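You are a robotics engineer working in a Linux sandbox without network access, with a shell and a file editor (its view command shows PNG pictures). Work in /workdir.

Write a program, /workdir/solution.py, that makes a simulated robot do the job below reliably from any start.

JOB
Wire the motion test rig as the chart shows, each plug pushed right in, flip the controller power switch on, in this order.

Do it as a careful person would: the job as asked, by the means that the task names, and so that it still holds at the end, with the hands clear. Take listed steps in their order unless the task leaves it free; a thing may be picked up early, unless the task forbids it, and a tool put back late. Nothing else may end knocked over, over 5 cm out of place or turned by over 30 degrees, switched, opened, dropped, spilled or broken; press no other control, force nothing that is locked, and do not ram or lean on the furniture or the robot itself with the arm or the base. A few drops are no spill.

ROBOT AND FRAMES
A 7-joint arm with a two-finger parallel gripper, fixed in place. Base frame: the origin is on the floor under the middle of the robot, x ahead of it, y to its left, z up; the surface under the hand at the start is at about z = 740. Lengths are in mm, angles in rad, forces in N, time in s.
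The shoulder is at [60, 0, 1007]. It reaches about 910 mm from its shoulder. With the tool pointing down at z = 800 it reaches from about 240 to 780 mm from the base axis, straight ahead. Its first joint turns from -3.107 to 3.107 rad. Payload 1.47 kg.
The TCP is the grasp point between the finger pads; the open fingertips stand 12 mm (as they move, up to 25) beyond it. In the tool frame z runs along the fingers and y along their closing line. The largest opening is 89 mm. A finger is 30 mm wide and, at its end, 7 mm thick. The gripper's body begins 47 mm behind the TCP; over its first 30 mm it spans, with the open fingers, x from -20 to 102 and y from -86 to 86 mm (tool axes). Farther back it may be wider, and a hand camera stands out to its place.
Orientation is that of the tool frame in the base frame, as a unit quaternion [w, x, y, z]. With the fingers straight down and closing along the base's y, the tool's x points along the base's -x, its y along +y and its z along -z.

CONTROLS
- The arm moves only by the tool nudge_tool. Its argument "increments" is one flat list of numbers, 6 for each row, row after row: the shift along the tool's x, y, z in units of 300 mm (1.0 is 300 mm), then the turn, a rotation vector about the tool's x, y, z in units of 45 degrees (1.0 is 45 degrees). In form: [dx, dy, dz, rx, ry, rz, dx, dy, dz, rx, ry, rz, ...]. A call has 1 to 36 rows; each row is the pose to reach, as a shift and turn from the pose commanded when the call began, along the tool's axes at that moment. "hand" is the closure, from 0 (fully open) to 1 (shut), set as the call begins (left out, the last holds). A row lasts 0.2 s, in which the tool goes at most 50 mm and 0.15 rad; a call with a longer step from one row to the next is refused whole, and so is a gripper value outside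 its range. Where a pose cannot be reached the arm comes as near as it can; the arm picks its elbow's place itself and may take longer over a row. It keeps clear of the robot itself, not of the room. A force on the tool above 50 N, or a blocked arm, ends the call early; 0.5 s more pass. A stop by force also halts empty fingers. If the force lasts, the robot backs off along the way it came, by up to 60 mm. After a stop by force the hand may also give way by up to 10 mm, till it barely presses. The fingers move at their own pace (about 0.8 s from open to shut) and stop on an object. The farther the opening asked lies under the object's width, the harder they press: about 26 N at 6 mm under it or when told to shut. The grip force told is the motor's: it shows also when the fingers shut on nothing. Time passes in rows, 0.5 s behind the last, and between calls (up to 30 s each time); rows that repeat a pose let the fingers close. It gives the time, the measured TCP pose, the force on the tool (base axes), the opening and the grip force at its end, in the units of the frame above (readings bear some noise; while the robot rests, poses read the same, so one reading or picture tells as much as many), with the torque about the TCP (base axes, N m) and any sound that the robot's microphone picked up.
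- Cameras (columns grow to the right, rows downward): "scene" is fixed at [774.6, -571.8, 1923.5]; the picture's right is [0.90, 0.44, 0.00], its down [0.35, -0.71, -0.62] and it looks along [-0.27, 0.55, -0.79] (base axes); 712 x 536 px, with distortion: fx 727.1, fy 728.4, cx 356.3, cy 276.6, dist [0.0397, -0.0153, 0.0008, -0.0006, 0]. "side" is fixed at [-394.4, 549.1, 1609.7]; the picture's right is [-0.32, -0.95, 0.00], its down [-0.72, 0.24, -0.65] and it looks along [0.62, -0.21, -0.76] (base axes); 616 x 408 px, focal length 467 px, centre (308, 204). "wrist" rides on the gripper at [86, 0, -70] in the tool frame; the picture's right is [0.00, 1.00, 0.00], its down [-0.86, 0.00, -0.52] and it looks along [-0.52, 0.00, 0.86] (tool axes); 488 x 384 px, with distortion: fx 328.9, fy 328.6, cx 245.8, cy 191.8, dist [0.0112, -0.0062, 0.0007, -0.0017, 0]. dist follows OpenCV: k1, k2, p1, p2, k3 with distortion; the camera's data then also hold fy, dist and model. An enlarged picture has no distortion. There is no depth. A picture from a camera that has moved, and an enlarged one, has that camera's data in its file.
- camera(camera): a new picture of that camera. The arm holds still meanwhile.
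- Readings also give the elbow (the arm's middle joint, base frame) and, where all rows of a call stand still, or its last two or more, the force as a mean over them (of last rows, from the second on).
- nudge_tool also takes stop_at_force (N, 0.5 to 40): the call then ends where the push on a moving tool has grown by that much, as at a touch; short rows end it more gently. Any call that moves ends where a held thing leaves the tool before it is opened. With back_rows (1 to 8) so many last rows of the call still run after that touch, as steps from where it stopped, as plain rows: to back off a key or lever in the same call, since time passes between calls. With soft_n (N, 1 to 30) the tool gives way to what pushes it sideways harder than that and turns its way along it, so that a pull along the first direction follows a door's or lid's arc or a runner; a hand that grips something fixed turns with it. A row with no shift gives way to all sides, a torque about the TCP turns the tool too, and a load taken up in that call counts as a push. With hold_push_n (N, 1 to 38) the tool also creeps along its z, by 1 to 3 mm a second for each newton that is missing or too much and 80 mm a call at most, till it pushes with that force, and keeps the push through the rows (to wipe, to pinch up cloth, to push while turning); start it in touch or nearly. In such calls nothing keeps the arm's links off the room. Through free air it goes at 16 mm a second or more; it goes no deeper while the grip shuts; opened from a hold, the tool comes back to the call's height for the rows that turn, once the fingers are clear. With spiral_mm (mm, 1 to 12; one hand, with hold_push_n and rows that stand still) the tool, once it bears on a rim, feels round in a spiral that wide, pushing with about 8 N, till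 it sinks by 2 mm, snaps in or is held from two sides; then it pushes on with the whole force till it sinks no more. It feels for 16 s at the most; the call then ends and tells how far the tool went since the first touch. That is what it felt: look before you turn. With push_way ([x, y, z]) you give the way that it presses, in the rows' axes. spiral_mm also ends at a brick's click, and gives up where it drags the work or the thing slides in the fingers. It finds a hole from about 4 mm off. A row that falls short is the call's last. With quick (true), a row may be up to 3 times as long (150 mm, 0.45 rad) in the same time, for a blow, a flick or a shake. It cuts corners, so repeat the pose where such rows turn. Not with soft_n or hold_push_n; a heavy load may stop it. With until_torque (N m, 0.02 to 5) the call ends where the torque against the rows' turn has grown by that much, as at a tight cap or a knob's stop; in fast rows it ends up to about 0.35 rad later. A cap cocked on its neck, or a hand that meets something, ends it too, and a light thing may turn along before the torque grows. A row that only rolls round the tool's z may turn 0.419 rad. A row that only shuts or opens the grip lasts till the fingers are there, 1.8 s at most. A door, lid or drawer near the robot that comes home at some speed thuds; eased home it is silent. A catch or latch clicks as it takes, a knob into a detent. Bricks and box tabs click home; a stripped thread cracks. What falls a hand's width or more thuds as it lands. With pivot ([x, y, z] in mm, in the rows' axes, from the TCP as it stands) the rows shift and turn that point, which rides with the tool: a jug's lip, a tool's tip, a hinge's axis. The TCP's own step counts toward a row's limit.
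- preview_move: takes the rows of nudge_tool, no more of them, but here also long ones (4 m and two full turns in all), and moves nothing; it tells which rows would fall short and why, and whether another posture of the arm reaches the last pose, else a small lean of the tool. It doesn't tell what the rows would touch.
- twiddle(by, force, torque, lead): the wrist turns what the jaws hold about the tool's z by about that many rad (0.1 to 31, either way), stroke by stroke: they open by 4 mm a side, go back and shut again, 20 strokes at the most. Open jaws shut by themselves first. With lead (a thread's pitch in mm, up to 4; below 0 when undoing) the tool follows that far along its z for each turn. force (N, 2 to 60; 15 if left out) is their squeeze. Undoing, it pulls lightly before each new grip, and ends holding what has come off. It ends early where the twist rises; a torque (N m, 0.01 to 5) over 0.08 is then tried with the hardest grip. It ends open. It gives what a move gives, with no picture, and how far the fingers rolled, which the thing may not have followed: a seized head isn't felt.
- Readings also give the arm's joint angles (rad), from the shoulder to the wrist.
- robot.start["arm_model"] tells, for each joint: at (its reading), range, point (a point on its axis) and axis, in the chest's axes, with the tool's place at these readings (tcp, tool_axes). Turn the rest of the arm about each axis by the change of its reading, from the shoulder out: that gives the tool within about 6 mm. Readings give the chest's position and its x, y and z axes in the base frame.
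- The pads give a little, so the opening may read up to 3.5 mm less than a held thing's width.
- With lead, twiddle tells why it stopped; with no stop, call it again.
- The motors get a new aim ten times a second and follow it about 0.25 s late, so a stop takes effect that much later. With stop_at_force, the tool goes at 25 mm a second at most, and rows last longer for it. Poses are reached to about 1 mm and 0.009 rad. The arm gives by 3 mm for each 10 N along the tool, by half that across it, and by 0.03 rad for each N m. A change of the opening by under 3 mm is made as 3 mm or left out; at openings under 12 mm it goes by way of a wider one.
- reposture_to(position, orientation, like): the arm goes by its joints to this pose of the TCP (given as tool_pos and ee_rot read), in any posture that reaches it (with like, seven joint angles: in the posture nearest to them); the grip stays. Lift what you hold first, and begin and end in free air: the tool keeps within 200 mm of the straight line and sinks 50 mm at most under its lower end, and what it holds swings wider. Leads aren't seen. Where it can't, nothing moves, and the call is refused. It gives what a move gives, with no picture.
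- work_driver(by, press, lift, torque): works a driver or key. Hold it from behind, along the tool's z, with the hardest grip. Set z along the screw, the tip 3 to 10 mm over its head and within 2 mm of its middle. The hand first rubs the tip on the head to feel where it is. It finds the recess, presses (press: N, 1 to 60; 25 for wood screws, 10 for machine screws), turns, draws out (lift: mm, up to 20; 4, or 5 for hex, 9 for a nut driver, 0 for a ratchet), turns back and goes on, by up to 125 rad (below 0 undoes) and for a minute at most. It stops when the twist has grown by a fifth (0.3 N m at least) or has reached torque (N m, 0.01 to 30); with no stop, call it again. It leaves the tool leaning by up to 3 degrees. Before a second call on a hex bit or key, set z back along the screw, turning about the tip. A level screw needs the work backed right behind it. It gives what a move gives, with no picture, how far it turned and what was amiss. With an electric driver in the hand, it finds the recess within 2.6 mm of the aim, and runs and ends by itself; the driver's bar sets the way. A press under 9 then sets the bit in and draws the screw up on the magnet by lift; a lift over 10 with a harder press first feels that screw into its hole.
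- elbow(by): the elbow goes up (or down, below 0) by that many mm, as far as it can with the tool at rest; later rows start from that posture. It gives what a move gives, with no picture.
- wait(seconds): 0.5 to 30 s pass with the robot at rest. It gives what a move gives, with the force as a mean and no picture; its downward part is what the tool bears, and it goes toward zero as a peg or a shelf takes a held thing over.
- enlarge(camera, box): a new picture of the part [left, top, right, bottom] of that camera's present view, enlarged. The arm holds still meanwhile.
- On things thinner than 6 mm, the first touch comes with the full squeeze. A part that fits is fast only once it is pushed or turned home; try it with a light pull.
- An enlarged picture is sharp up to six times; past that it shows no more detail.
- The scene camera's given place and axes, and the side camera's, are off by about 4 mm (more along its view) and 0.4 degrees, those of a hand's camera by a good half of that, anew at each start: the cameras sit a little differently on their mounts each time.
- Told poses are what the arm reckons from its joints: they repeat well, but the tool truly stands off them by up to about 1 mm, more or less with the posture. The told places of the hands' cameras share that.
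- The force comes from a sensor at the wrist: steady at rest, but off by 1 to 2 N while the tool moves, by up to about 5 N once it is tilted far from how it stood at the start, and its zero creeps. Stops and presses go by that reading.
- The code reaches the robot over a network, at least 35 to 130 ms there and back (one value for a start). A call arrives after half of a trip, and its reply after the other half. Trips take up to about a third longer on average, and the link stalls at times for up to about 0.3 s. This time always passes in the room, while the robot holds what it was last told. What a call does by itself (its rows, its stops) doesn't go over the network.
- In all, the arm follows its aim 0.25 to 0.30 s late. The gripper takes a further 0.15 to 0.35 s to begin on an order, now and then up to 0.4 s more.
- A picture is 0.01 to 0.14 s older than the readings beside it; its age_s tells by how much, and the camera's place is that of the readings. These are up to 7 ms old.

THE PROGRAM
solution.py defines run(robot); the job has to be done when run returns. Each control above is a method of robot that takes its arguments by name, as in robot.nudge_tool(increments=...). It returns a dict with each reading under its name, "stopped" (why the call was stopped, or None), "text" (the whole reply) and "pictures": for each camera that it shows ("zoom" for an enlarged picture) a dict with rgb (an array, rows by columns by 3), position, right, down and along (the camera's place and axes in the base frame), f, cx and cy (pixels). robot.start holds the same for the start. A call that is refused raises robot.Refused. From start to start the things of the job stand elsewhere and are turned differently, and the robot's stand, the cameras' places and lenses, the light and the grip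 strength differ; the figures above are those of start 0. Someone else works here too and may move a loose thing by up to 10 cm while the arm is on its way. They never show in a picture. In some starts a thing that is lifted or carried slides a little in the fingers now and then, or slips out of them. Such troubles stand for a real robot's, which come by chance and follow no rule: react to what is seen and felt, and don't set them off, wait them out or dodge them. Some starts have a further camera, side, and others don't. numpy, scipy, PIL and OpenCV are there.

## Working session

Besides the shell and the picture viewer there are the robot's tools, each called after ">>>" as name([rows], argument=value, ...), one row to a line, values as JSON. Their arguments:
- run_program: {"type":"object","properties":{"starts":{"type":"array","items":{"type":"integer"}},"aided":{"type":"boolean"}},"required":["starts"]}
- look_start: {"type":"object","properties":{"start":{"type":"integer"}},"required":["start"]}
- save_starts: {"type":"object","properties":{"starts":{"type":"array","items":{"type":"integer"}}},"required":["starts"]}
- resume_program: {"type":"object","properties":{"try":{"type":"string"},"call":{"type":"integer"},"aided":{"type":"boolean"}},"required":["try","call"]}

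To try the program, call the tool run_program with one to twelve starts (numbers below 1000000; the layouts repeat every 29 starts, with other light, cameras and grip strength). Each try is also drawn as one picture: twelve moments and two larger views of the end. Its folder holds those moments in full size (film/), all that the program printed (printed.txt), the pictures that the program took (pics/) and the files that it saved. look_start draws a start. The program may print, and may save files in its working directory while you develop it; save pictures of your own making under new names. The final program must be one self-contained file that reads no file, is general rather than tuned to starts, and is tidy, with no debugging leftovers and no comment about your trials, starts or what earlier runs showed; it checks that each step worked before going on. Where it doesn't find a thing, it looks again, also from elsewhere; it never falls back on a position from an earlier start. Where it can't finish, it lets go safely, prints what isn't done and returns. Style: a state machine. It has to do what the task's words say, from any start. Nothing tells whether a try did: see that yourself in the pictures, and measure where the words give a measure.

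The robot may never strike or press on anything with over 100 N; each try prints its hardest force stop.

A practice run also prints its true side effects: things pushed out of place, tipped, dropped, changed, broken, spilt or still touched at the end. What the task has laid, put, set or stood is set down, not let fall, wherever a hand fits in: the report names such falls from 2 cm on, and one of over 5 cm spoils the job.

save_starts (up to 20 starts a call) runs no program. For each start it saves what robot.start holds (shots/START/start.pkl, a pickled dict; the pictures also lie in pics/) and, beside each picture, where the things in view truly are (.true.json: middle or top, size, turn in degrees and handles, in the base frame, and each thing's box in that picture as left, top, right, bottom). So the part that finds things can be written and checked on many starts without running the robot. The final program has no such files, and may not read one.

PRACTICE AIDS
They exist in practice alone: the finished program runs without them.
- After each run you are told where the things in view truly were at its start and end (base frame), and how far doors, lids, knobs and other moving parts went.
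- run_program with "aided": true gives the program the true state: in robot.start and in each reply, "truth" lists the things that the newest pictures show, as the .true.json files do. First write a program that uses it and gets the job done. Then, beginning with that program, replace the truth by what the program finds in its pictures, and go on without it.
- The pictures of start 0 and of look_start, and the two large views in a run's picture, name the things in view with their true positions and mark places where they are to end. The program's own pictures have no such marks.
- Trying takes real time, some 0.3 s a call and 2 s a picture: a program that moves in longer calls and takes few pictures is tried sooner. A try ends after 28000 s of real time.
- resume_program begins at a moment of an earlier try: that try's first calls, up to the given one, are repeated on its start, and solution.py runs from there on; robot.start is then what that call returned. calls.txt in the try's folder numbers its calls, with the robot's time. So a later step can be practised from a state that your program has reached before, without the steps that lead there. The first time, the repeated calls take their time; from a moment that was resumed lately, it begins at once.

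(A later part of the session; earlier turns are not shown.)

>>> run_program(starts=[132,140,141,143,145,147,148,153,149,158,164,168])

```text
start 132: the program ran to its end; ended at 722 s after 401 calls; force stops 0; side effects: none; picture: runs/036_start132/film.png
truly, at the start (base frame, mm): red lead middle [70.0, 460.0, 743.0]; red plug middle [-62.0, 589.0, 747.0], turned 46.0 degrees; red plug middle [202.0, 331.0, 747.0], turned -134.0 degrees; green lead middle [205.0, 473.0, 743.0]; green plug middle [65.0, 594.0, 747.0], turned 49.0 degrees; green plug middle [345.0, 353.0, 747.0], turned -131.0 degrees; blue lead middle [189.0, 598.0, 743.0]; blue plug middle [68.0, 735.0, 747.0], turned 41.0 degrees; blue plug middle [310.0, 460.0, 747.0], turned -139.0 degrees; white lead middle [407.0, 155.0, 743.0]; white plug middle [294.0, 302.0, 747.0], turned 37.0 degrees; white plug middle [520.0, 7.0, 747.0], turned -143.0 degrees; yellow lead middle [536.0, 229.0, 743.0]; yellow plug middle [429.0, 380.0, 747.0], turned 35.0 degrees; yellow plug middle [644.0, 78.0, 747.0], turned -145.0 degrees; controller power switch middle [483.0, 441.0, 818.0], turned to -0.0 degrees (shut 0.0, open 50.0)
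truly, at the end (base frame, mm): red lead middle [213.0, 532.0, 760.0]; red plug middle [217.0, 658.0, 778.0], turned -45.0 degrees; red plug middle [340.0, 535.0, 777.0], turned -45.0 degrees; green lead middle [260.0, 482.0, 758.0]; green plug middle [279.0, 596.0, 778.0], turned -45.0 degrees; green plug middle [371.0, 504.0, 778.0], turned -44.0 degrees; blue lead middle [382.0, 386.0, 766.0]; blue plug middle [401.0, 472.0, 778.0], turned -45.0 degrees; blue plug middle [519.0, 353.0, 778.0], turned -47.0 degrees; white lead middle [442.0, 310.0, 761.0]; white plug middle [434.0, 442.0, 778.0], turned -45.0 degrees; white plug middle [574.0, 302.0, 778.0], turned -45.0 degrees; yellow lead middle [488.0, 273.0, 758.0]; yellow plug middle [465.0, 411.0, 778.0], turned -45.0 degrees; yellow plug middle [624.0, 252.0, 778.0], turned -45.0 degrees; controller power switch middle [491.0, 449.0, 818.0], turned to 50.0 degrees (shut 0.0, open 50.0)
truly, parts that move: controller power switch turns from 0 (shut) to 50 (open) degrees: -0 at the start, -0 to 50 on the way, 50 at the end
the controller is switched on
721 {'survey': 12, 'insert': 10, 'slide': 1} {'controller Y': 0.3}

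start 140: the program ran to its end; ended at 668 s after 362 calls; force stops 0; side effects: none; picture: runs/036_start140/film.png
truly, at the start (base frame, mm): red lead middle [148.0, 435.0, 743.0]; red plug middle [14.0, 562.0, 747.0], turned 47.0 degrees; red plug middle [283.0, 308.0, 747.0], turned -133.0 degrees; green lead middle [165.0, 470.0, 743.0]; green plug middle [34.0, 600.0, 747.0], turned 45.0 degrees; green plug middle [296.0, 339.0, 747.0], turned -135.0 degrees; blue lead middle [265.0, 554.0, 743.0]; blue plug middle [182.0, 717.0, 747.0], turned 27.0 degrees; blue plug middle [348.0, 390.0, 747.0], turned -153.0 degrees; white lead middle [461.0, 137.0, 743.0]; white plug middle [360.0, 292.0, 747.0], turned 33.0 degrees; white plug middle [562.0, -19.0, 747.0], turned -147.0 degrees; yellow lead middle [523.0, 150.0, 743.0]; yellow plug middle [410.0, 297.0, 747.0], turned 38.0 degrees; yellow plug middle [636.0, 3.0, 747.0], turned -142.0 degrees; controller power switch middle [518.0, 405.0, 818.0], turned to -0.0 degrees (shut 0.0, open 50.0)
truly, at the end (base frame, mm): red lead middle [249.0, 497.0, 761.0]; red plug middle [252.0, 623.0, 778.0], turned -44.0 degrees; red plug middle [375.0, 500.0, 778.0], turned -45.0 degrees; green lead middle [291.0, 450.0, 758.0]; green plug middle [314.0, 561.0, 778.0], turned -45.0 degrees; green plug middle [406.0, 469.0, 778.0], turned -45.0 degrees; blue lead middle [432.0, 314.0, 759.0]; blue plug middle [436.0, 436.0, 777.0], turned -45.0 degrees; blue plug middle [555.0, 318.0, 778.0], turned -45.0 degrees; white lead middle [478.0, 274.0, 759.0]; white plug middle [469.0, 407.0, 778.0], turned -45.0 degrees; white plug middle [610.0, 266.0, 778.0], turned -45.0 degrees; yellow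 lead middle [524.0, 237.0, 758.0]; yellow plug middle [500.0, 376.0, 778.0], turned -45.0 degrees; yellow plug middle [659.0, 217.0, 778.0], turned -45.0 degrees; controller power switch middle [527.0, 414.0, 818.0], turned to 50.0 degrees (shut 0.0, open 50.0)
truly, parts that move: controller power switch turns from 0 (shut) to 50 (open) degrees: -0 at the start, -0 to 50 on the way, 50 at the end
the controller is switched on
668 {'survey': 11, 'insert': 10} {}

start 141: the program ran to its end; ended at 699 s after 387 calls; force stops 0; side effects: none; picture: runs/036_start141/film.png
truly, at the start (base frame, mm): red lead middle [74.0, 452.0, 744.0]; red plug middle [-83.0, 549.0, 747.0], turned 58.0 degrees; red plug middle [232.0, 355.0, 747.0], turned -122.0 degrees; green lead middle [66.0, 489.0, 743.0]; green plug middle [-20.0, 653.0, 747.0], turned 28.0 degrees; green plug middle [152.0, 325.0, 747.0], turned -152.0 degrees; blue lead middle [134.0, 600.0, 743.0]; blue plug middle [19.0, 743.0, 747.0], turned 39.0 degrees; blue plug middle [248.0, 457.0, 747.0], turned -141.0 degrees; white lead middle [429.0, 282.0, 743.0]; white plug middle [296.0, 411.0, 747.0], turned 46.0 degrees; white plug middle [562.0, 153.0, 747.0], turned -134.0 degrees; yellow lead middle [470.0, 183.0, 743.0]; yellow plug middle [334.0, 308.0, 747.0], turned 47.0 degrees; yellow plug middle [607.0, 57.0, 747.0], turned -133.0 degrees; controller power switch middle [412.0, 441.0, 818.0], turned to -0.0 degrees (shut 0.0, open 50.0)
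truly, at the end (base frame, mm): red lead middle [143.0, 530.0, 760.0]; red plug middle [146.0, 658.0, 778.0], turned -45.0 degrees; red plug middle [269.0, 535.0, 778.0], turned -46.0 degrees; green lead middle [185.0, 493.0, 759.0]; green plug middle [208.0, 596.0, 778.0], turned -46.0 degrees; green plug middle [300.0, 504.0, 778.0], turned -44.0 degrees; blue lead middle [325.0, 350.0, 758.0]; blue plug middle [330.0, 472.0, 777.0], turned -45.0 degrees; blue plug middle [449.0, 353.0, 777.0], turned -45.0 degrees; white lead middle [379.0, 308.0, 758.0]; white plug middle [363.0, 442.0, 778.0], turned -45.0 degrees; white plug middle [504.0, 302.0, 778.0], turned -45.0 degrees; yellow lead middle [417.0, 272.0, 760.0]; yellow plug middle [394.0, 411.0, 778.0], turned -45.0 degrees; yellow plug middle [553.0, 252.0, 778.0], turned -45.0 degrees; controller power switch middle [420.0, 449.0, 818.0], turned to 50.0 degrees (shut 0.0, open 50.0)
truly, parts that move: controller power switch turns from 0 (shut) to 50 (open) degrees: -0 at the start, -0 to 50 on the way, 50 at the end
the controller is switched on
699 {'survey': 12, 'insert': 10, 'slide': 1} {'controller STOP': 0.3}

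start 143: the program ran to its end; ended at 873 s after 470 calls; force stops 0; side effects: none; picture: runs/036_start143/film.png
truly, at the start (base frame, mm): red lead middle [65.0, 559.0, 743.0]; red plug middle [-50.0, 703.0, 747.0], turned 39.0 degrees; red plug middle [181.0, 415.0, 747.0], turned -141.0 degrees; green lead middle [229.0, 609.0, 743.0]; green plug middle [127.0, 764.0, 747.0], turned 33.0 degrees; green plug middle [331.0, 455.0, 747.0], turned -147.0 degrees; blue lead middle [157.0, 547.0, 743.0]; blue plug middle [19.0, 668.0, 747.0], turned 49.0 degrees; blue plug middle [294.0, 427.0, 747.0], turned -131.0 degrees; white lead middle [463.0, 209.0, 743.0]; white plug middle [360.0, 363.0, 747.0], turned 34.0 degrees; white plug middle [566.0, 55.0, 747.0], turned -146.0 degrees; yellow lead middle [563.0, 304.0, 743.0]; yellow plug middle [417.0, 418.0, 747.0], turned 52.0 degrees; yellow plug middle [709.0, 190.0, 747.0], turned -128.0 degrees; controller power switch middle [483.0, 512.0, 818.0], turned to -0.0 degrees (shut 0.0, open 50.0)
truly, at the end (base frame, mm): red lead middle [213.0, 603.0, 761.0]; red plug middle [217.0, 729.0, 778.0], turned -45.0 degrees; red plug middle [340.0, 606.0, 777.0], turned -45.0 degrees; green lead middle [254.0, 558.0, 758.0]; green plug middle [279.0, 667.0, 778.0], turned -45.0 degrees; green plug middle [371.0, 575.0, 778.0], turned -45.0 degrees; blue lead middle [404.0, 410.0, 762.0]; blue plug middle [401.0, 542.0, 778.0], turned -43.0 degrees; blue plug middle [519.0, 423.0, 779.0], turned -45.0 degrees; white lead middle [445.0, 380.0, 764.0]; white plug middle [434.0, 513.0, 778.0], turned -45.0 degrees; white plug middle [574.0, 372.0, 778.0], turned -46.0 degrees; yellow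 lead middle [496.0, 339.0, 757.0]; yellow plug middle [465.0, 482.0, 778.0], turned -45.0 degrees; yellow plug middle [624.0, 323.0, 778.0], turned -45.0 degrees; controller power switch middle [491.0, 520.0, 818.0], turned to 50.0 degrees (shut 0.0, open 50.0)
truly, parts that move: controller power switch turns from 0 (shut) to 50 (open) degrees: -0 at the start, -0 to 50 on the way, 50 at the end
the controller is switched on
873 {'survey': 15, 'insert': 10, 'slide': 2, 'lay_aside': 2} {'controller PROBE': 0.6}

start 145: the program ran to its end; ended at 773 s after 413 calls; force stops 0; side effects: none; picture: runs/036_start145/film.png
truly, at the start (base frame, mm): red lead middle [228.0, 438.0, 743.0]; red plug middle [83.0, 552.0, 747.0], turned 52.0 degrees; red plug middle [374.0, 323.0, 747.0], turned -128.0 degrees; green lead middle [88.0, 407.0, 743.0]; green plug middle [-26.0, 553.0, 747.0], turned 38.0 degrees; green plug middle [202.0, 261.0, 747.0], turned -142.0 degrees; blue lead middle [204.0, 584.0, 743.0]; blue plug middle [102.0, 736.0, 747.0], turned 34.0 degrees; blue plug middle [305.0, 431.0, 747.0], turned -146.0 degrees; white lead middle [520.0, 54.0, 743.0]; white plug middle [389.0, 185.0, 747.0], turned 46.0 degrees; white plug middle [656.0, -72.0, 747.0], turned -134.0 degrees; yellow lead middle [454.0, 227.0, 743.0]; yellow plug middle [365.0, 389.0, 747.0], turned 29.0 degrees; yellow plug middle [544.0, 64.0, 747.0], turned -151.0 degrees; controller power switch middle [483.0, 370.0, 818.0], turned to -0.0 degrees (shut 0.0, open 50.0)
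truly, at the end (base frame, mm): red lead middle [216.0, 461.0, 758.0]; red plug middle [217.0, 587.0, 778.0], turned -44.0 degrees; red plug middle [340.0, 465.0, 778.0], turned -45.0 degrees; green lead middle [255.0, 416.0, 759.0]; green plug middle [279.0, 525.0, 778.0], turned -45.0 degrees; green plug middle [371.0, 434.0, 778.0], turned -45.0 degrees; blue lead middle [391.0, 283.0, 757.0]; blue plug middle [401.0, 401.0, 777.0], turned -45.0 degrees; blue plug middle [520.0, 282.0, 778.0], turned -45.0 degrees; white lead middle [443.0, 239.0, 760.0]; white plug middle [434.0, 372.0, 778.0], turned -45.0 degrees; white plug middle [574.0, 231.0, 778.0], turned -45.0 degrees; yellow lead middle [489.0, 202.0, 758.0]; yellow plug middle [465.0, 340.0, 778.0], turned -45.0 degrees; yellow plug middle [624.0, 181.0, 778.0], turned -45.0 degrees; controller power switch middle [491.0, 378.0, 818.0], turned to 50.0 degrees (shut 0.0, open 50.0)
truly, parts that move: controller power switch turns from 0 (shut) to 50 (open) degrees: -0 at the start, -0 to 50 on the way, 50 at the end
the controller is switched on
773 {'survey': 13, 'insert': 10, 'slide': 1, 'lay_aside': 1} {'controller FAN': 0.3}

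start 147: the program ran to its end; ended at 64 s after 52 calls; force stops 0; side effects: none; picture: runs/036_start147/film.png
truly, at the start (base frame, mm): red lead middle [255.0, 421.0, 743.0]; red plug middle [91.0, 507.0, 747.0], turned 63.0 degrees; red plug middle [418.0, 334.0, 747.0], turned -118.0 degrees; green lead middle [165.0, 436.0, 743.0]; green plug middle [50.0, 581.0, 747.0], turned 38.0 degrees; green plug middle [280.0, 291.0, 747.0], turned -142.0 degrees; blue lead middle [319.0, 538.0, 743.0]; blue plug middle [211.0, 684.0, 747.0], turned 38.0 degrees; blue plug middle [437.0, 396.0, 747.0], turned -142.0 degrees; white lead middle [484.0, 309.0, 743.0]; white plug middle [342.0, 427.0, 747.0], turned 50.0 degrees; white plug middle [626.0, 191.0, 747.0], turned -131.0 degrees; yellow lead middle [564.0, 162.0, 743.0]; yellow plug middle [495.0, 331.0, 747.0], turned 17.0 degrees; yellow plug middle [648.0, -2.0, 747.0], turned -156.0 degrees; controller power switch middle [518.0, 405.0, 818.0], turned to -0.0 degrees (shut 0.0, open 50.0)
truly, at the end (base frame, mm): red lead middle [255.0, 421.0, 743.0]; red plug middle [91.0, 507.0, 747.0], turned 63.0 degrees; red plug middle [418.0, 334.0, 747.0], turned -118.0 degrees; green lead middle [165.0, 436.0, 743.0]; green plug middle [50.0, 581.0, 747.0], turned 38.0 degrees; green plug middle [280.0, 291.0, 747.0], turned -142.0 degrees; blue lead middle [319.0, 538.0, 743.0]; blue plug middle [211.0, 684.0, 747.0], turned 38.0 degrees; blue plug middle [437.0, 396.0, 747.0], turned -142.0 degrees; white lead middle [484.0, 309.0, 743.0]; white plug middle [342.0, 427.0, 747.0], turned 50.0 degrees; white plug middle [626.0, 191.0, 747.0], turned -131.0 degrees; yellow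 lead middle [564.0, 162.0, 743.0]; yellow plug middle [495.0, 331.0, 747.0], turned 17.0 degrees; yellow plug middle [648.0, -2.0, 747.0], turned -156.0 degrees; controller power switch middle [518.0, 405.0, 818.0], turned to -0.0 degrees (shut 0.0, open 50.0)
truly, parts that move: controller power switch turns from 0 (shut) to 50 (open) degrees: -0 at the start, -0 to -0 on the way, -0 at the end
not done: red plug into controller X
not done: red plug into X motor
not done: green plug into controller Y
not done: green plug into Y motor
not done: blue plug into controller FAN
not done: blue plug into fan
not done: white plug into controller STOP
not done: white plug into end stop
not done: yellow plug into controller PROBE
not done: yellow plug into bed probe
not done: power switch
64 {'survey': 4} {}

start 148: the program ran to its end; ended at 666 s after 373 calls; force stops 0; side effects: none; picture: runs/036_start148/film.png
truly, at the start (base frame, mm): red lead middle [133.0, 365.0, 744.0]; red plug middle [26.0, 512.0, 747.0], turned 43.0 degrees; red plug middle [241.0, 219.0, 747.0], turned -135.0 degrees; green lead middle [151.0, 354.0, 743.0]; green plug middle [0.0, 461.0, 747.0], turned 51.0 degrees; green plug middle [300.0, 246.0, 747.0], turned -132.0 degrees; blue lead middle [197.0, 564.0, 743.0]; blue plug middle [71.0, 697.0, 747.0], turned 43.0 degrees; blue plug middle [322.0, 430.0, 747.0], turned -137.0 degrees; white lead middle [663.0, 59.0, 743.0]; white plug middle [546.0, 202.0, 747.0], turned 39.0 degrees; white plug middle [781.0, -85.0, 747.0], turned -141.0 degrees; yellow lead middle [529.0, 137.0, 743.0]; yellow plug middle [423.0, 289.0, 747.0], turned 35.0 degrees; yellow plug middle [634.0, -16.0, 747.0], turned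 -145.0 degrees; controller power switch middle [518.0, 335.0, 818.0], turned to -0.0 degrees (shut 0.0, open 50.0)
truly, at the end (base frame, mm): red lead middle [249.0, 427.0, 758.0]; red plug middle [252.0, 552.0, 778.0], turned -45.0 degrees; red plug middle [375.0, 429.0, 778.0], turned -45.0 degrees; green lead middle [291.0, 380.0, 759.0]; green plug middle [314.0, 490.0, 778.0], turned -45.0 degrees; green plug middle [406.0, 398.0, 778.0], turned -45.0 degrees; blue lead middle [432.0, 243.0, 759.0]; blue plug middle [436.0, 366.0, 778.0], turned -45.0 degrees; blue plug middle [555.0, 247.0, 778.0], turned -45.0 degrees; white lead middle [479.0, 203.0, 759.0]; white plug middle [469.0, 336.0, 778.0], turned -45.0 degrees; white plug middle [610.0, 196.0, 778.0], turned -45.0 degrees; yellow lead middle [523.0, 167.0, 758.0]; yellow plug middle [500.0, 305.0, 778.0], turned -45.0 degrees; yellow plug middle [659.0, 146.0, 778.0], turned -45.0 degrees; controller power switch middle [527.0, 343.0, 818.0], turned to 50.0 degrees (shut 0.0, open 50.0)
truly, parts that move: controller power switch turns from 0 (shut) to 50 (open) degrees: -0 at the start, -0 to 50 on the way, 50 at the end
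the controller is switched on
665 {'survey': 11, 'insert': 10} {}

start 153: the program ran to its end; ended at 733 s after 399 calls; force stops 0; side effects: none; picture: runs/036_start153/film.png
truly, at the start (base frame, mm): red lead middle [97.0, 408.0, 743.0]; red plug middle [-53.0, 516.0, 747.0], turned 54.0 degrees; red plug middle [247.0, 300.0, 747.0], turned -126.0 degrees; green lead middle [107.0, 554.0, 743.0]; green plug middle [12.0, 713.0, 747.0], turned 31.0 degrees; green plug middle [202.0, 395.0, 747.0], turned -149.0 degrees; blue lead middle [230.0, 466.0, 744.0]; blue plug middle [69.0, 555.0, 747.0], turned 61.0 degrees; blue plug middle [390.0, 377.0, 747.0], turned -119.0 degrees; white lead middle [462.0, 96.0, 743.0]; white plug middle [318.0, 212.0, 747.0], turned 51.0 degrees; white plug middle [607.0, -20.0, 747.0], turned -129.0 degrees; yellow lead middle [364.0, 291.0, 743.0]; yellow plug middle [260.0, 445.0, 747.0], turned 34.0 degrees; yellow plug middle [469.0, 138.0, 747.0], turned -146.0 degrees; controller power switch middle [448.0, 405.0, 818.0], turned to -0.0 degrees (shut 0.0, open 50.0)
truly, at the end (base frame, mm): red lead middle [179.0, 496.0, 761.0]; red plug middle [182.0, 623.0, 777.0], turned -45.0 degrees; red plug middle [305.0, 500.0, 778.0], turned -45.0 degrees; green lead middle [219.0, 451.0, 758.0]; green plug middle [244.0, 561.0, 778.0], turned -45.0 degrees; green plug middle [336.0, 469.0, 778.0], turned -45.0 degrees; blue lead middle [355.0, 320.0, 757.0]; blue plug middle [366.0, 436.0, 778.0], turned -45.0 degrees; blue plug middle [484.0, 318.0, 778.0], turned -45.0 degrees; white lead middle [408.0, 274.0, 761.0]; white plug middle [398.0, 407.0, 778.0], turned -45.0 degrees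; white plug middle [539.0, 266.0, 778.0], turned -45.0 degrees; yellow lead middle [452.0, 238.0, 759.0]; yellow plug middle [430.0, 376.0, 778.0], turned -45.0 degrees; yellow plug middle [589.0, 217.0, 778.0], turned -45.0 degrees; controller power switch middle [456.0, 413.0, 818.0], turned to 50.0 degrees (shut 0.0, open 50.0)
truly, parts that move: controller power switch turns from 0 (shut) to 50 (open) degrees: -0 at the start, -0 to 50 on the way, 50 at the end
the controller is switched on
732 {'survey': 12, 'insert': 10, 'slide': 1} {'controller FAN': 0.3}

start 149: the program ran to its end; ended at 1852 s after 969 calls; force stops 0; side effects: none; picture: runs/036_start149/film.png
truly, at the start (base frame, mm): red lead middle [36.0, 542.0, 746.0]; red plug middle [-101.0, 667.0, 747.0], turned 51.0 degrees; red plug middle [186.0, 434.0, 747.0], turned -129.0 degrees; green lead middle [106.0, 491.0, 747.0]; green plug middle [-52.0, 587.0, 747.0], turned 59.0 degrees; green plug middle [266.0, 397.0, 747.0], turned -121.0 degrees; blue lead middle [118.0, 408.0, 743.0]; blue plug middle [7.0, 555.0, 747.0], turned 37.0 degrees; blue plug middle [228.0, 262.0, 747.0], turned -143.0 degrees; white lead middle [530.0, 142.0, 744.0]; white plug middle [370.0, 233.0, 747.0], turned 68.0 degrees; white plug middle [672.0, 23.0, 747.0], turned -136.0 degrees; yellow lead middle [451.0, 260.0, 743.0]; yellow plug middle [352.0, 415.0, 747.0], turned 36.0 degrees; yellow plug middle [551.0, 104.0, 747.0], turned -141.0 degrees; controller power switch middle [448.0, 405.0, 818.0], turned to -0.0 degrees (shut 0.0, open 50.0)
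truly, at the end (base frame, mm): red lead middle [164.0, 522.0, 757.0]; red plug middle [181.0, 623.0, 778.0], turned -45.0 degrees; red plug middle [305.0, 500.0, 778.0], turned -44.0 degrees; green lead middle [255.0, 466.0, 767.0]; green plug middle [244.0, 560.0, 778.0], turned -43.0 degrees; green plug middle [336.0, 469.0, 778.0], turned -45.0 degrees; blue lead middle [273.0, 286.0, 747.0]; blue plug middle [366.0, 436.0, 778.0], turned -45.0 degrees; blue plug middle [209.0, 174.0, 655.0], turned -152.0 degrees; white lead middle [408.0, 274.0, 760.0]; white plug middle [398.0, 407.0, 778.0], turned -45.0 degrees; white plug middle [539.0, 266.0, 778.0], turned -45.0 degrees; yellow lead middle [453.0, 238.0, 758.0]; yellow plug middle [429.0, 376.0, 778.0], turned -45.0 degrees; yellow plug middle [588.0, 217.0, 778.0], turned -45.0 degrees
truly, parts that move: controller power switch turns from 0 (shut) to 50 (open) degrees: -0 at the start, -0 to -0 on the way, -0 at the end
not done: blue plug into fan
not done: power switch
1852 {'survey': 37, 'insert': 9, 'lay_aside': 2, 'slide': 23} {'controller X': 1, 'X motor': 0.3, 'fan': 7.999999999999997}

start 158: the program ran to its end; ended at 995 s after 523 calls; force stops 0; side effects: none; picture: runs/036_start158/film.png
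truly, at the start (base frame, mm): red lead middle [150.0, 417.0, 743.0]; red plug middle [13.0, 542.0, 747.0], turned 48.0 degrees; red plug middle [286.0, 292.0, 747.0], turned -133.0 degrees; green lead middle [254.0, 505.0, 744.0]; green plug middle [94.0, 598.0, 747.0], turned 60.0 degrees; green plug middle [415.0, 413.0, 747.0], turned -120.0 degrees; blue lead middle [252.0, 589.0, 743.0]; blue plug middle [170.0, 753.0, 747.0], turned 27.0 degrees; blue plug middle [338.0, 428.0, 748.0], turned -150.0 degrees; white lead middle [560.0, 215.0, 744.0]; white plug middle [431.0, 344.0, 747.0], turned 44.0 degrees; white plug middle [684.0, 80.0, 747.0], turned -139.0 degrees; yellow lead middle [609.0, 170.0, 744.0]; yellow plug middle [462.0, 282.0, 747.0], turned 50.0 degrees; yellow plug middle [761.0, 65.0, 747.0], turned -123.0 degrees; controller power switch middle [554.0, 370.0, 818.0], turned to -0.0 degrees (shut 0.0, open 50.0)
truly, at the end (base frame, mm): red lead middle [287.0, 460.0, 760.0]; red plug middle [288.0, 587.0, 778.0], turned -44.0 degrees; red plug middle [410.0, 465.0, 778.0], turned -45.0 degrees; green lead middle [317.0, 434.0, 769.0]; green plug middle [349.0, 526.0, 778.0], turned -46.0 degrees; green plug middle [442.0, 433.0, 778.0], turned 135.0 degrees; blue lead middle [464.0, 281.0, 758.0]; blue plug middle [472.0, 401.0, 777.0], turned -45.0 degrees; blue plug middle [590.0, 282.0, 778.0], turned -45.0 degrees; white lead middle [516.0, 239.0, 758.0]; white plug middle [504.0, 372.0, 778.0], turned -45.0 degrees; white plug middle [645.0, 231.0, 778.0], turned -45.0 degrees; yellow lead middle [565.0, 201.0, 760.0]; yellow plug middle [535.0, 340.0, 778.0], turned -45.0 degrees; yellow plug middle [694.0, 181.0, 778.0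], turned -45.0 degrees; controller power switch middle [562.0, 378.0, 818.0], turned to 50.0 degrees (shut 0.0, open 50.0)
truly, parts that move: controller power switch turns from 0 (shut) to 50 (open) degrees: -0 at the start, -0 to 50 on the way, 50 at the end
the controller is switched on
995 {'survey': 17, 'insert': 10, 'let_go': 2, 'turn_over': 2, 'slide': 2} {'controller FAN': 2, 'controller Y': 2.5999999999999996}

start 164: the program ran to its end; ended at 754 s after 405 calls; force stops 0; side effects: none; picture: runs/036_start164/film.png
truly, at the start (base frame, mm): red lead middle [56.0, 438.0, 743.0]; red plug middle [-74.0, 570.0, 747.0], turned 45.0 degrees; red plug middle [186.0, 307.0, 747.0], turned -135.0 degrees; green lead middle [233.0, 477.0, 744.0]; green plug middle [131.0, 631.0, 747.0], turned 34.0 degrees; green plug middle [335.0, 323.0, 747.0], turned -146.0 degrees; blue lead middle [152.0, 544.0, 744.0]; blue plug middle [2.0, 650.0, 747.0], turned 55.0 degrees; blue plug middle [301.0, 438.0, 747.0], turned -126.0 degrees; white lead middle [397.0, 119.0, 743.0]; white plug middle [260.0, 243.0, 747.0], turned 48.0 degrees; white plug middle [534.0, -6.0, 747.0], turned -132.0 degrees; yellow lead middle [517.0, 213.0, 743.0]; yellow plug middle [378.0, 335.0, 747.0], turned 49.0 degrees; yellow plug middle [657.0, 91.0, 747.0], turned -131.0 degrees; controller power switch middle [483.0, 370.0, 818.0], turned to -0.0 degrees (shut 0.0, open 50.0)
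truly, at the end (base frame, mm): red lead middle [214.0, 461.0, 759.0]; red plug middle [217.0, 587.0, 778.0], turned -44.0 degrees; red plug middle [340.0, 464.0, 778.0], turned -45.0 degrees; green lead middle [291.0, 452.0, 760.0]; green plug middle [279.0, 525.0, 778.0], turned -45.0 degrees; green plug middle [371.0, 433.0, 778.0], turned 136.0 degrees; blue lead middle [384.0, 313.0, 755.0]; blue plug middle [401.0, 401.0, 778.0], turned -45.0 degrees; blue plug middle [520.0, 282.0, 778.0], turned -45.0 degrees; white lead middle [443.0, 239.0, 759.0]; white plug middle [434.0, 372.0, 778.0], turned -45.0 degrees; white plug middle [574.0, 231.0, 778.0], turned -45.0 degrees; yellow lead middle [488.0, 202.0, 758.0]; yellow plug middle [465.0, 340.0, 778.0], turned -45.0 degrees; yellow plug middle [624.0, 181.0, 778.0], turned -45.0 degrees; controller power switch middle [491.0, 378.0, 818.0], turned to 50.0 degrees (shut 0.0, open 50.0)
truly, parts that move: controller power switch turns from 0 (shut) to 50 (open) degrees: -0 at the start, -0 to 50 on the way, 50 at the end
the controller is switched on
754 {'survey': 12, 'insert': 11, 'lay_aside': 1} {'Y motor': 1}

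start 168: the program ran to its end; ended at 720 s after 402 calls; force stops 0; side effects: none; picture: runs/036_start168/film.png
truly, at the start (base frame, mm): red lead middle [259.0, 438.0, 744.0]; red plug middle [124.0, 561.0, 747.0], turned 47.0 degrees; red plug middle [392.0, 313.0, 747.0], turned -134.0 degrees; green lead middle [282.0, 415.0, 744.0]; green plug middle [177.0, 562.0, 747.0], turned 42.0 degrees; green plug middle [380.0, 261.0, 747.0], turned -144.0 degrees; blue lead middle [280.0, 573.0, 743.0]; blue plug middle [131.0, 679.0, 747.0], turned 55.0 degrees; blue plug middle [430.0, 468.0, 747.0], turned -125.0 degrees; white lead middle [663.0, 109.0, 744.0]; white plug middle [590.0, 278.0, 747.0], turned 28.0 degrees; white plug middle [755.0, -47.0, 747.0], turned -135.0 degrees; yellow lead middle [599.0, 200.0, 743.0]; yellow plug middle [468.0, 333.0, 747.0], turned 42.0 degrees; yellow plug middle [734.0, 71.0, 747.0], turned -139.0 degrees; controller power switch middle [589.0, 405.0, 818.0], turned to -0.0 degrees (shut 0.0, open 50.0)
truly, at the end (base frame, mm): red lead middle [320.0, 516.0, 761.0]; red plug middle [323.0, 623.0, 778.0], turned 135.0 degrees; red plug middle [446.0, 500.0, 778.0], turned -44.0 degrees; green lead middle [360.0, 484.0, 763.0]; green plug middle [385.0, 561.0, 778.0], turned -45.0 degrees; green plug middle [477.0, 469.0, 778.0], turned -45.0 degrees; blue lead middle [502.0, 314.0, 759.0]; blue plug middle [507.0, 436.0, 777.0], turned -45.0 degrees; blue plug middle [626.0, 318.0, 778.0], turned -45.0 degrees; white lead middle [549.0, 274.0, 759.0]; white plug middle [540.0, 407.0, 778.0], turned -45.0 degrees; white plug middle [680.0, 266.0, 778.0], turned -45.0 degrees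; yellow lead middle [595.0, 237.0, 758.0]; yellow plug middle [571.0, 376.0, 778.0], turned -45.0 degrees; yellow plug middle [730.0, 217.0, 778.0], turned -45.0 degrees; controller power switch middle [597.0, 414.0, 818.0], turned to 50.0 degrees (shut 0.0, open 50.0)
truly, parts that move: controller power switch turns from 0 (shut) to 50 (open) degrees: -0 at the start, -0 to 50 on the way, 50 at the end
the controller is switched on
719 {'survey': 12, 'insert': 10, 'turn_over': 1} {'controller X': 1}
```

```bash
cd /workdir; ls; ls runs | tail -30; wc -l src/*.py; cat runs/036_start147/log.txt | head -80; cat runs/036_start147/printed.txt | head
```

```text
__pycache__
dev
old
pics
runs
shots
solution.py
src
start0
view
028_start105
028_start106
028_start107
028_start108
028_start109
028_start110
028_start113
028_start115
028_start120
028_start126
028_start129
029_start110
030_start110
031_start110
032_start110
033_start110
034_start110
035_start110
036_start132
036_start140
036_start141
036_start143
036_start145
036_start147
036_start148
036_start149
036_start153
036_start158
036_start164
036_start168
   21 src/00_head.py
   24 src/05_job.py
  153 src/10_geom.py
  147 src/20_arm.py
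   94 src/30_vision.py
  133 src/40_rig.py
  203 src/50_plugs.py
  188 src/60_table.py
  298 src/70_plan.py
  450 src/80_job.py
 1711 total
#0 0s find_rig 
#0 0s measure_sockets 
#14 19s survey 
     table #24 
#24 34s choose 
#24 34s survey 
     table #35 
#35 45s choose 
#35 45s survey 
     table #43 
#43 53s choose 
#43 53s survey 
     table #51 
#51 62s choose 
#51 62s finish 
not done: red plug into controller X
not done: red plug into X motor
not done: green plug into controller Y
not done: green plug into Y motor
not done: blue plug into controller FAN
not done: blue plug into fan
not done: white plug into controller STOP
not done: white plug into end stop
not done: yellow plug into controller PROBE
not done: yellow plug into bed probe
```

```bash
cd /workdir; cat src/00_head.py src/05_job.py src/10_geom.py src/20_arm.py src/30_vision.py
```

```text
"""Wire the motion test rig as its chart shows, then switch the controller on.

Lengths are in mm, angles in rad, forces in N.  Rig coordinates are (u, v, z):
u runs to the left along the row of sockets, v into the rig, z is the height.
"""
import functools
import itertools
from collections import Counter
from dataclasses import dataclass, field

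import cv2
import numpy as np
from scipy import ndimage
from scipy.optimize import least_squares, minimize
from scipy.sparse.csgraph import dijkstra
from scipy.spatial import ConvexHull, distance_matrix
from scipy.spatial.transform import Rotation

UP = np.array([0.0, 0.0, 1.0])
TABLE_Z = 740.0

# The chart: each lead joins a controller socket and a device.  The numbers say
# about where those sockets lie along the rig, measured from the power switch.
CHART = {
    "red": (("controller X", 168), ("X motor", 342)),
    "green": (("controller Y", 124), ("Y motor", 254)),
    "blue": (("controller FAN", 80), ("fan", -88)),
    "white": (("controller STOP", 36), ("end stop", -163)),
    "yellow": (("controller PROBE", -8), ("bed probe", -233)),
}
SOCKET_COLOUR = {name: colour for colour, ends in CHART.items() for name, _ in ends}
HOUSINGS = {"red": 342, "green": 254, "blue": -88, "purple": -233}
SOCKET_Z = TABLE_Z + 38.0
PLATE_HALF = (12.0, 10.0)


# A plug's own frame: x toward the tip, origin in the middle of the body's front face.
PLUG_WIDTH = {"red": 15.0, "green": 15.0, "blue": 14.0, "white": 14.0, "yellow": 14.0}
TIPS = {    # length, half width, half height
    "red": (14.0, 5.8, 4.0), "green": (14.0, 5.8, 4.0), "blue": (10.0, 2.65, 2.65),
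    "white": (15.0, 1.65, 1.65), "yellow": (15.0, 1.65, 1.65)}
SQUARE_TIPPED = ("red", "green")
PLUG_LENGTH, PLUG_HEIGHT, PLUG_CHAMFER, SLEEVE_LENGTH = 24.0, 14.0, 2.0, 8.0
LYING_Z = TABLE_Z + PLUG_HEIGHT / 2


# ---------------------------------------------------------------- geometry

def unit(v):
    v = np.asarray(v, float)
    return v / np.linalg.norm(v)


def wrap(angle):
    return (angle + np.pi) % (2 * np.pi) - np.pi


def level(heading):
    return np.array([np.cos(heading), np.sin(heading), 0.0])


def turn(axis, angle):
    x, y, z = axis
    k = np.array([[0, -z, y], [z, 0, -x], [-y, x, 0]])
    return np.eye(3) + np.sin(angle) * k + (1 - np.cos(angle)) * k @ k


def rotvec(matrix):
    return Rotation.from_matrix(matrix).as_rotvec()


def at_height(point, z):
    return np.array([point[0], point[1], z], float)


def tool_axes(heading, pitch=0.0, roll=0.0):
    """Fingers down, the camera's side of the hand toward heading.  Pitch swings
    the fingertips forward; roll, about the heading, swings them to the left."""
    ahead, left = level(heading), level(heading + np.pi / 2)
    return turn(ahead, roll) @ turn(left, -pitch) @ np.column_stack([ahead, -left, -UP])


def heading_of(axes):
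    return np.arctan2(axes[1, 0], axes[0, 0])


def pose_of(reply):
    w, x, y, z = reply["ee_rot"]
    return np.array(reply["tool_pos"], float), Rotation.from_quat([x, y, z, w]).as_matrix()


class View:
    """A picture with its camera's place, axes and lens."""

    def __init__(self, data):
        self.rgb = np.ascontiguousarray(data["rgb"], np.uint8)
        self.origin = np.array(data["position"], float)
        self.axes = np.array([unit(data[k]) for k in ("right", "down", "along")])
        self.focal = np.array([data["f"], data.get("fy", data["f"])], float)
        self.centre = np.array([data["cx"], data["cy"]], float)
        self.dist = np.array(data.get("dist", np.zeros(5)), float)
        self.size = np.array(self.rgb.shape[1::-1])

    def _distort(self, n):
        k1, k2, p1, p2, k3 = self.dist[:5]
        x, y = n[..., 0], n[..., 1]
        r2 = np.minimum(x * x + y * y, 2.0)
        gain = 1 + r2 * (k1 + r2 * (k2 + r2 * k3))
        return np.stack([x * gain + 2 * p1 * x * y + p2 * (r2 + 2 * x * x),
                         y * gain + p1 * (r2 + 2 * y * y) + 2 * p2 * x * y], -1)

    def project(self, points):
        """Pixel coordinates in which whole numbers are the pixels' middles."""
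        c = (np.asarray(points, float) - self.origin) @ self.axes.T
        n = c[..., :2] / np.maximum(c[..., 2:], 1.0)
        return (self._distort(n) if self.dist.any() else n) * self.focal + self.centre - 0.5

    def rays(self, pixels):
        seen = (np.asarray(pixels, float) + 0.5 - self.centre) / self.focal
        n = seen.copy()
        for _ in range(5):
            n += seen - self._distort(n)
        return n @ self.axes[:2] + self.axes[2]

    def on_level(self, pixels, z):
        rays = self.rays(pixels)
        return self.origin + rays * (z - self.origin[2]) / np.minimum(rays[..., 2:], -1e-3)

    def shows(self, points, border=0):
        px = self.project(points)
        return ((px >= border) & (px <= self.size - 1 - border)).all(-1)

    def pixel_rays(self):
        return self.rays(np.stack(np.meshgrid(*map(np.arange, self.size)), -1))

    def sample(self, image, points):
        """The image's values at the projections of a 2-D array of points."""
        px = self.project(points).astype(np.float32)
        return cv2.remap(image, px[..., 0], px[..., 1], cv2.INTER_LINEAR, borderValue=0)


class Kinematics:
    """The arm's joints, from the model told at the start."""

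    def __init__(self, start):
        model, chest = start["arm_model"], np.array(start["chest position"])
        axes = np.array(start["chest axes"], float)
        self.rest = np.array(model["at"])
        self.limits = np.array(model["range"])
        self.points = np.array(model["point"]) @ axes + chest
        self.axes = np.array([unit(a) for a in model["axis"]]) @ axes
        self.tcp = np.array(model["tcp"]) @ axes + chest
        self.tool = (np.array(model["tool_axes"]) @ axes).T
        self.shoulder = self.points[1]

    def forward(self, joints):
        rot, shift, points, axes = np.eye(3), np.zeros(3), [], []
        for point, axis, angle in zip(self.points, self.axes, joints - self.rest):
            points.append(rot @ point + shift)
            axes.append(rot @ axis)
            step = turn(axis, angle)
            shift = shift + rot @ (point - step @ point)
            rot = rot @ step
        return rot @ self.tcp + shift, rot @ self.tool, np.array(points), np.array(axes)

    def solve(self, position, axes, guess, margin=0.08):
        """Joint angles near guess for this pose, or None."""
        low, high = self.limits[:, 0] + margin, self.limits[:, 1] - margin
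        low[3] = 0.6    # keeps the elbow bent
        joints = np.clip(guess, low, high)
        for _ in range(40):
            tcp, tool, points, spins = self.forward(joints)
            error = np.r_[position - tcp, 300 * rotvec(axes @ tool.T)]
            if np.linalg.norm(error) < 0.3:
                return joints
            jacobian = np.vstack([np.cross(spins, tcp - points).T, 300 * spins.T])
            free = np.ones(7, bool)
            for _ in range(3):
                j = jacobian * free
                step = j.T @ np.linalg.solve(j @ j.T + 25 * np.eye(6), error)
                stuck = ((joints <= low) & (step < 0)) | ((joints >= high) & (step > 0))
                if not stuck.any():
                    break
                free &= ~stuck
            joints = np.clip(joints + step * min(1, 0.3 / (np.abs(step).max() + 1e-9)), low, high)
        return None

    def azimuth(self, position):
        return np.arctan2(position[1] - self.shoulder[1], position[0] - self.shoulder[0])

    def spin(self, position, axes):
        """The last joint's angle for this pose with the elbow straight up."""
        return wrap(self.azimuth(position) - heading_of(axes))

    def posture(self, position, axes):
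        """An elbow-up posture for this pose, or None."""
        guess = np.array([self.azimuth(position), 0.4, 0, 1.7, 0, 0.9, self.spin(position, axes)])
        return self.solve(position, axes, guess)

# --------------------------------------------------------------------- arm

FULL_OPENING = 89.0
CAMERA_AT = np.array([86.0, 0.0, -70.0])    # tool frame
MAX_ROWS = 36
TRAVEL_Z = TABLE_Z + 165.0    # the fingers pass over the whole rig


class Arm:
    """Moves in base coordinates, and pictures from the hand's camera."""

    def __init__(self, robot):
        self.robot = robot
        self.kin = Kinematics(robot.start)
        self.reply = robot.start
        self.position, self.axes = pose_of(robot.start)    # as commanded
        self.snaps = 0    # how many have been heard
        self.mount = np.zeros(6)    # the camera's shift and turn on its mount, tool frame
        self.lens = View(robot.start["pictures"]["wrist"])

    @property
    def joints(self):
        return np.array(self.reply["joint angles"], float)

    @property
    def opening(self):
        return self.reply["gripper_width"]

    @property
    def force(self):
        return np.array(self.reply["ft_force"], float)

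    def measured(self):
        return pose_of(self.reply)

    def resync(self):
        self.position, self.axes = self.measured()

    def send(self, poses, **options):
        """One call through these poses; True unless it was stopped."""
        rows = [np.r_[(p - self.position) @ self.axes / 300, rotvec(self.axes.T @ a) / (np.pi / 4)]
                for p, a in poses]
        self.reply = self.robot.nudge_tool(increments=np.ravel(rows).tolist(), **options)
        self.snaps += "snap" in self.reply["text"].partition("heard")[2].split("\n")[0]
        if self.reply["stopped"]:
            self.resync()
            return False
        self.position, self.axes = poses[-1]
        return True

    def follow(self, path, step=48.0, swing=0.14, **options):
        """Straight lines through the poses of path; True unless stopped."""
        poses, (p0, a0) = [], (self.position, self.axes)
        for p1, a1 in path:
            spin = rotvec(a0.T @ a1)
            count = int(max(np.linalg.norm(p1 - p0) / step, np.linalg.norm(spin) / swing)) + 1
            poses += [(p0 + (p1 - p0) * k, a0 @ Rotation.from_rotvec(spin * k).as_matrix())
                      for k in np.arange(1, count + 1) / count]
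            p0, a0 = p1, a1
        return all(self.send(poses[i:i + MAX_ROWS], **options) for i in range(0, len(poses), MAX_ROWS))

    def move(self, position, axes=None, **options):
        return self.follow([(np.array(position, float), self.axes if axes is None else axes)], **options)

    def arc(self, position, axes):
        """Poses on the straight line to this one, turning the way round that
        keeps the last joint within its range."""
        kin, start = self.kin, self.position
        spin = self.joints[6] + wrap(kin.spin(start, self.axes) - self.joints[6])
        angle = wrap(kin.azimuth(position) - kin.azimuth(start)) + spin - kin.spin(position, axes)
        lean = rotvec(self.axes.T @ turn(UP, -angle) @ axes)
        return [(start + (position - start) * k,
                 turn(UP, angle * k) @ self.axes @ Rotation.from_rotvec(lean * k).as_matrix())
                for k in np.linspace(0, 1, int(abs(angle)) + 2)[1:]]

    def travel(self, position, axes):
        """Take the empty hand over the rig's top to this pose."""
        if self.position[2] < TRAVEL_Z - 1 and not self.move(at_height(self.position, TRAVEL_Z), step=25):
            return False
        above = at_height(position, max(position[2], TRAVEL_Z))
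        return self.follow(self.arc(above, axes) + [(position, axes)]) and self.raise_elbow() and self.settle(3.0)

    def raise_elbow(self):
        """An elbow that is left to one side takes the first joint to its end."""
        if abs(np.sin(self.joints[1]) * np.sin(self.joints[2])) > 0.12:
            self.reply = self.robot.elbow(by=200)
        return not self.reply["stopped"]

    def settle(self, within=0.6):
        """In free air, take out what the tool stands off the commanded pose."""
        goal = self.position, self.axes
        for attempt in range(4):
            position, axes = self.measured()
            off = np.linalg.norm(goal[0] - position), np.linalg.norm(rotvec(axes.T @ goal[1]))
            if off[0] < within and off[1] < 0.02 * within:
                return True
            self.resync()
            if attempt == 3 or off[0] > 15 or off[1] > 0.12:
                break
            if not self.move(*goal):
                return False
        return off[0] < 2.0 and off[1] < 0.03

    def press(self, way, force, rows, **options):
        """Push along way with this force for so many rows."""
        way = (way @ self.axes).tolist()
        self.send([(self.position, self.axes)] * rows, hold_push_n=force, push_way=way, **options)
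        self.resync()

    def set_opening(self, width):
        return self.send([(self.position, self.axes)], hand=float(np.clip(1 - width / FULL_OPENING, 0, 1)))

    def reposture(self, position, axes, joints):
        x, y, z, w = Rotation.from_matrix(axes).as_quat().tolist()
        try:
            self.reply = self.robot.reposture_to(position=position.tolist(), orientation=[w, x, y, z],
                                                 like=joints.tolist())
        except self.robot.Refused:
            return False
        self.resync()
        return not self.reply["stopped"]

    def remount(self, view):
        axes = view.tool[1]
        view.origin = view.origin + axes @ self.mount[:3]
        view.axes = view.axes @ Rotation.from_rotvec(axes @ self.mount[3:]).as_matrix().T
        return view

    def _view(self, picture):
        view = View(picture)
        view.tool, view.opening = self.measured(), self.opening
        return self.remount(view)

    def look(self):
        return self._view(self.robot.camera(camera="wrist")["pictures"]["wrist"])

    def look_closely(self, point, zoom):
        """An enlarged picture around a point."""
        position, axes = self.measured()
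        start_position, start_axes = pose_of(self.robot.start)
        middle = self.lens.project(start_position + start_axes @ ((point - position) @ axes))
        half = self.lens.size / (2 * zoom)
        middle = np.clip(middle, half, self.lens.size - half)
        box = [int(round(v)) for v in np.r_[middle - half, middle + half]]
        return self._view(self.robot.enlarge(camera="wrist", box=box)["pictures"]["zoom"])


# ------------------------------------------------------------------ vision

def table_colour(view):
    """The table's brown as this picture renders it."""
    px = view.rgb[::3, ::3].reshape(-1, 3).astype(np.float32) + 1
    red, blue = np.log(px[:, 0] / px[:, 1]), np.log(px[:, 2] / px[:, 1])
    brown = (red > 0.1) & (red < 0.45) & (blue < -0.16) & (blue > -0.55) & (px[:, 1] > 45)
    return np.median(px[brown], 0) if brown.sum() > 200 else np.array([125.0, 100.0, 76.0])


def colour_maps(view):
    """For each colour, how far each pixel has it: 0 for the table, 1 for a plug."""
    rgb = cv2.GaussianBlur(view.rgb.astype(np.float32), (0, 0), 0.6) + 3
    ratio = np.log(rgb / (table_colour(view) + 3)).astype(np.float32)
    a, b, light = ratio[..., 0] - ratio[..., 1], ratio[..., 2] - ratio[..., 1], ratio.max(-1)

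    def ramp(x, low, high):
        return np.clip((x - low) / (high - low), 0, 1)

    lit = ramp(light, -1.1, -0.8)
    return {
        "red": ramp(a, 0.15, 0.6) * ramp(a - b, 0.05, 0.3) * ramp(b, -0.5, -0.3) * lit,
        "green": ramp(-a, 0.3, 0.7) * ramp(b, 0.15, 0.0) * lit,
        "blue": ramp(b - a, 0.55, 1.1) * ramp(b, 0.2, 0.4) * ramp(-a, 0.15, 0.35) * lit,
        "yellow": ramp(-b, 0.15, 0.6) * ramp(np.abs(a), 0.4, 0.25) * ramp(light, -0.6, -0.3),
        "white": (ramp(ratio[..., 2], 0.25, 0.7) * ramp(ratio[..., 0], -0.05, 0.2) * ramp(-a, 0.03, 0.09)
                  * ramp(np.hypot(a + 0.17, b - 0.2), 0.3, 0.2)),
        "purple": ramp(b, 0.4, 0.7) * ramp(a, -0.1, 0.05) * lit,
        "table": ramp(np.hypot(a, b), 0.16, 0.09) * ramp(light, -0.9, -0.6) * ramp(light, 0.5, 0.35),
    }


def pixel_normals(view, points, along, outward):
    """Where edge points show, and unit vectors across their edges."""
    px = view.project(points)
    tangent = view.project(points + along) - px
    normals = tangent[:, ::-1] * [1, -1] / np.linalg.norm(tangent, axis=1, keepdims=True)
    flip = np.sign(((view.project(points + outward) - px) * normals).sum(1, keepdims=True))
    return px, normals * np.where(flip == 0, 1, flip)


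def strongest_rise(image, px, normals, reach):
    """Distance along each normal to where the image rises fastest, and that slope."""
    steps = np.arange(-reach, reach + 0.01, 0.25)
    line = (px[:, None] + steps[:, None] * normals[:, None]).astype(np.float32)
    profile = cv2.remap(image, line[..., 0], line[..., 1], cv2.INTER_CUBIC, borderMode=cv2.BORDER_REPLICATE)
    slope = ndimage.gaussian_filter1d(profile, 3.0, axis=1, order=1, mode="nearest") * 4
    best, rows = np.clip(slope.argmax(1), 1, len(steps) - 2), np.arange(len(px))
    before, peak, after = (slope[rows, best + k] for k in (-1, 0, 1))
    shift = np.clip(0.5 * (before - after) / np.minimum(before - 2 * peak + after, -1e-9), -1, 1)
    return steps[best] + 0.25 * shift, peak


def finger_outline(opening):
    """Points on the outline of the fully open fingers, with the directions
    along and out of their edges, in the tool frame."""
    edges = []
    for s in (-1, 1):
        inner, outer = s * opening / 2, s * (opening / 2 + 7.35)
        for start, end, out in (
                ([10, inner, 11.7], [-10, inner, 11.7], [0, -s, 0]),
                ([-14.85, inner, 7], [-14.85, inner, -10], [0, -s, 0]),
                ([15, outer, 8], [15, outer, -1], [0, s, 0]),
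                ([14.7, inner + 3.5 * s, 11.5], [14.7, inner + 6 * s, 11.5], [1, 0, 1])):
            edges += [(p, unit(np.subtract(end, start)), out) for p in np.linspace(start, end, 12)]
    return [np.array(column, float) for column in zip(*edges)]


def fit_mount(views):
    """The wrist camera's true place on the hand, from the open fingers in these pictures."""
    view = views[0]
    image = np.max([v.rgb.astype(np.float32).mean(-1) for v in views], 0)
    position, axes = view.tool
    points, along, outward = (x @ axes.T for x in finger_outline(view.opening))
    camera = position + axes @ CAMERA_AT

    def apparent(mount):
        spin = Rotation.from_rotvec(axes @ mount[3:]).as_matrix()
        return (position + points - camera - axes @ mount[:3]) @ spin + camera

    mount = np.zeros(6)
    for reach in (18, 5, 3):
        px, normals = pixel_normals(view, apparent(mount), along, outward)
        offset, slope = strongest_rise(image, px, normals, reach)
        seen, weight = px + offset[:, None] * normals, np.clip(slope / 12, 0, 1) ** 2

        def residuals(m):
            misfit = ((view.project(apparent(m)) - seen) * normals).sum(1)
            return np.r_[weight * misfit, m[:3] / 6, m[3:] / 0.004]

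        mount = least_squares(residuals, mount, loss="soft_l1", f_scale=0.5, x_scale=[1] * 3 + [0.01] * 3).x
    return mount
```

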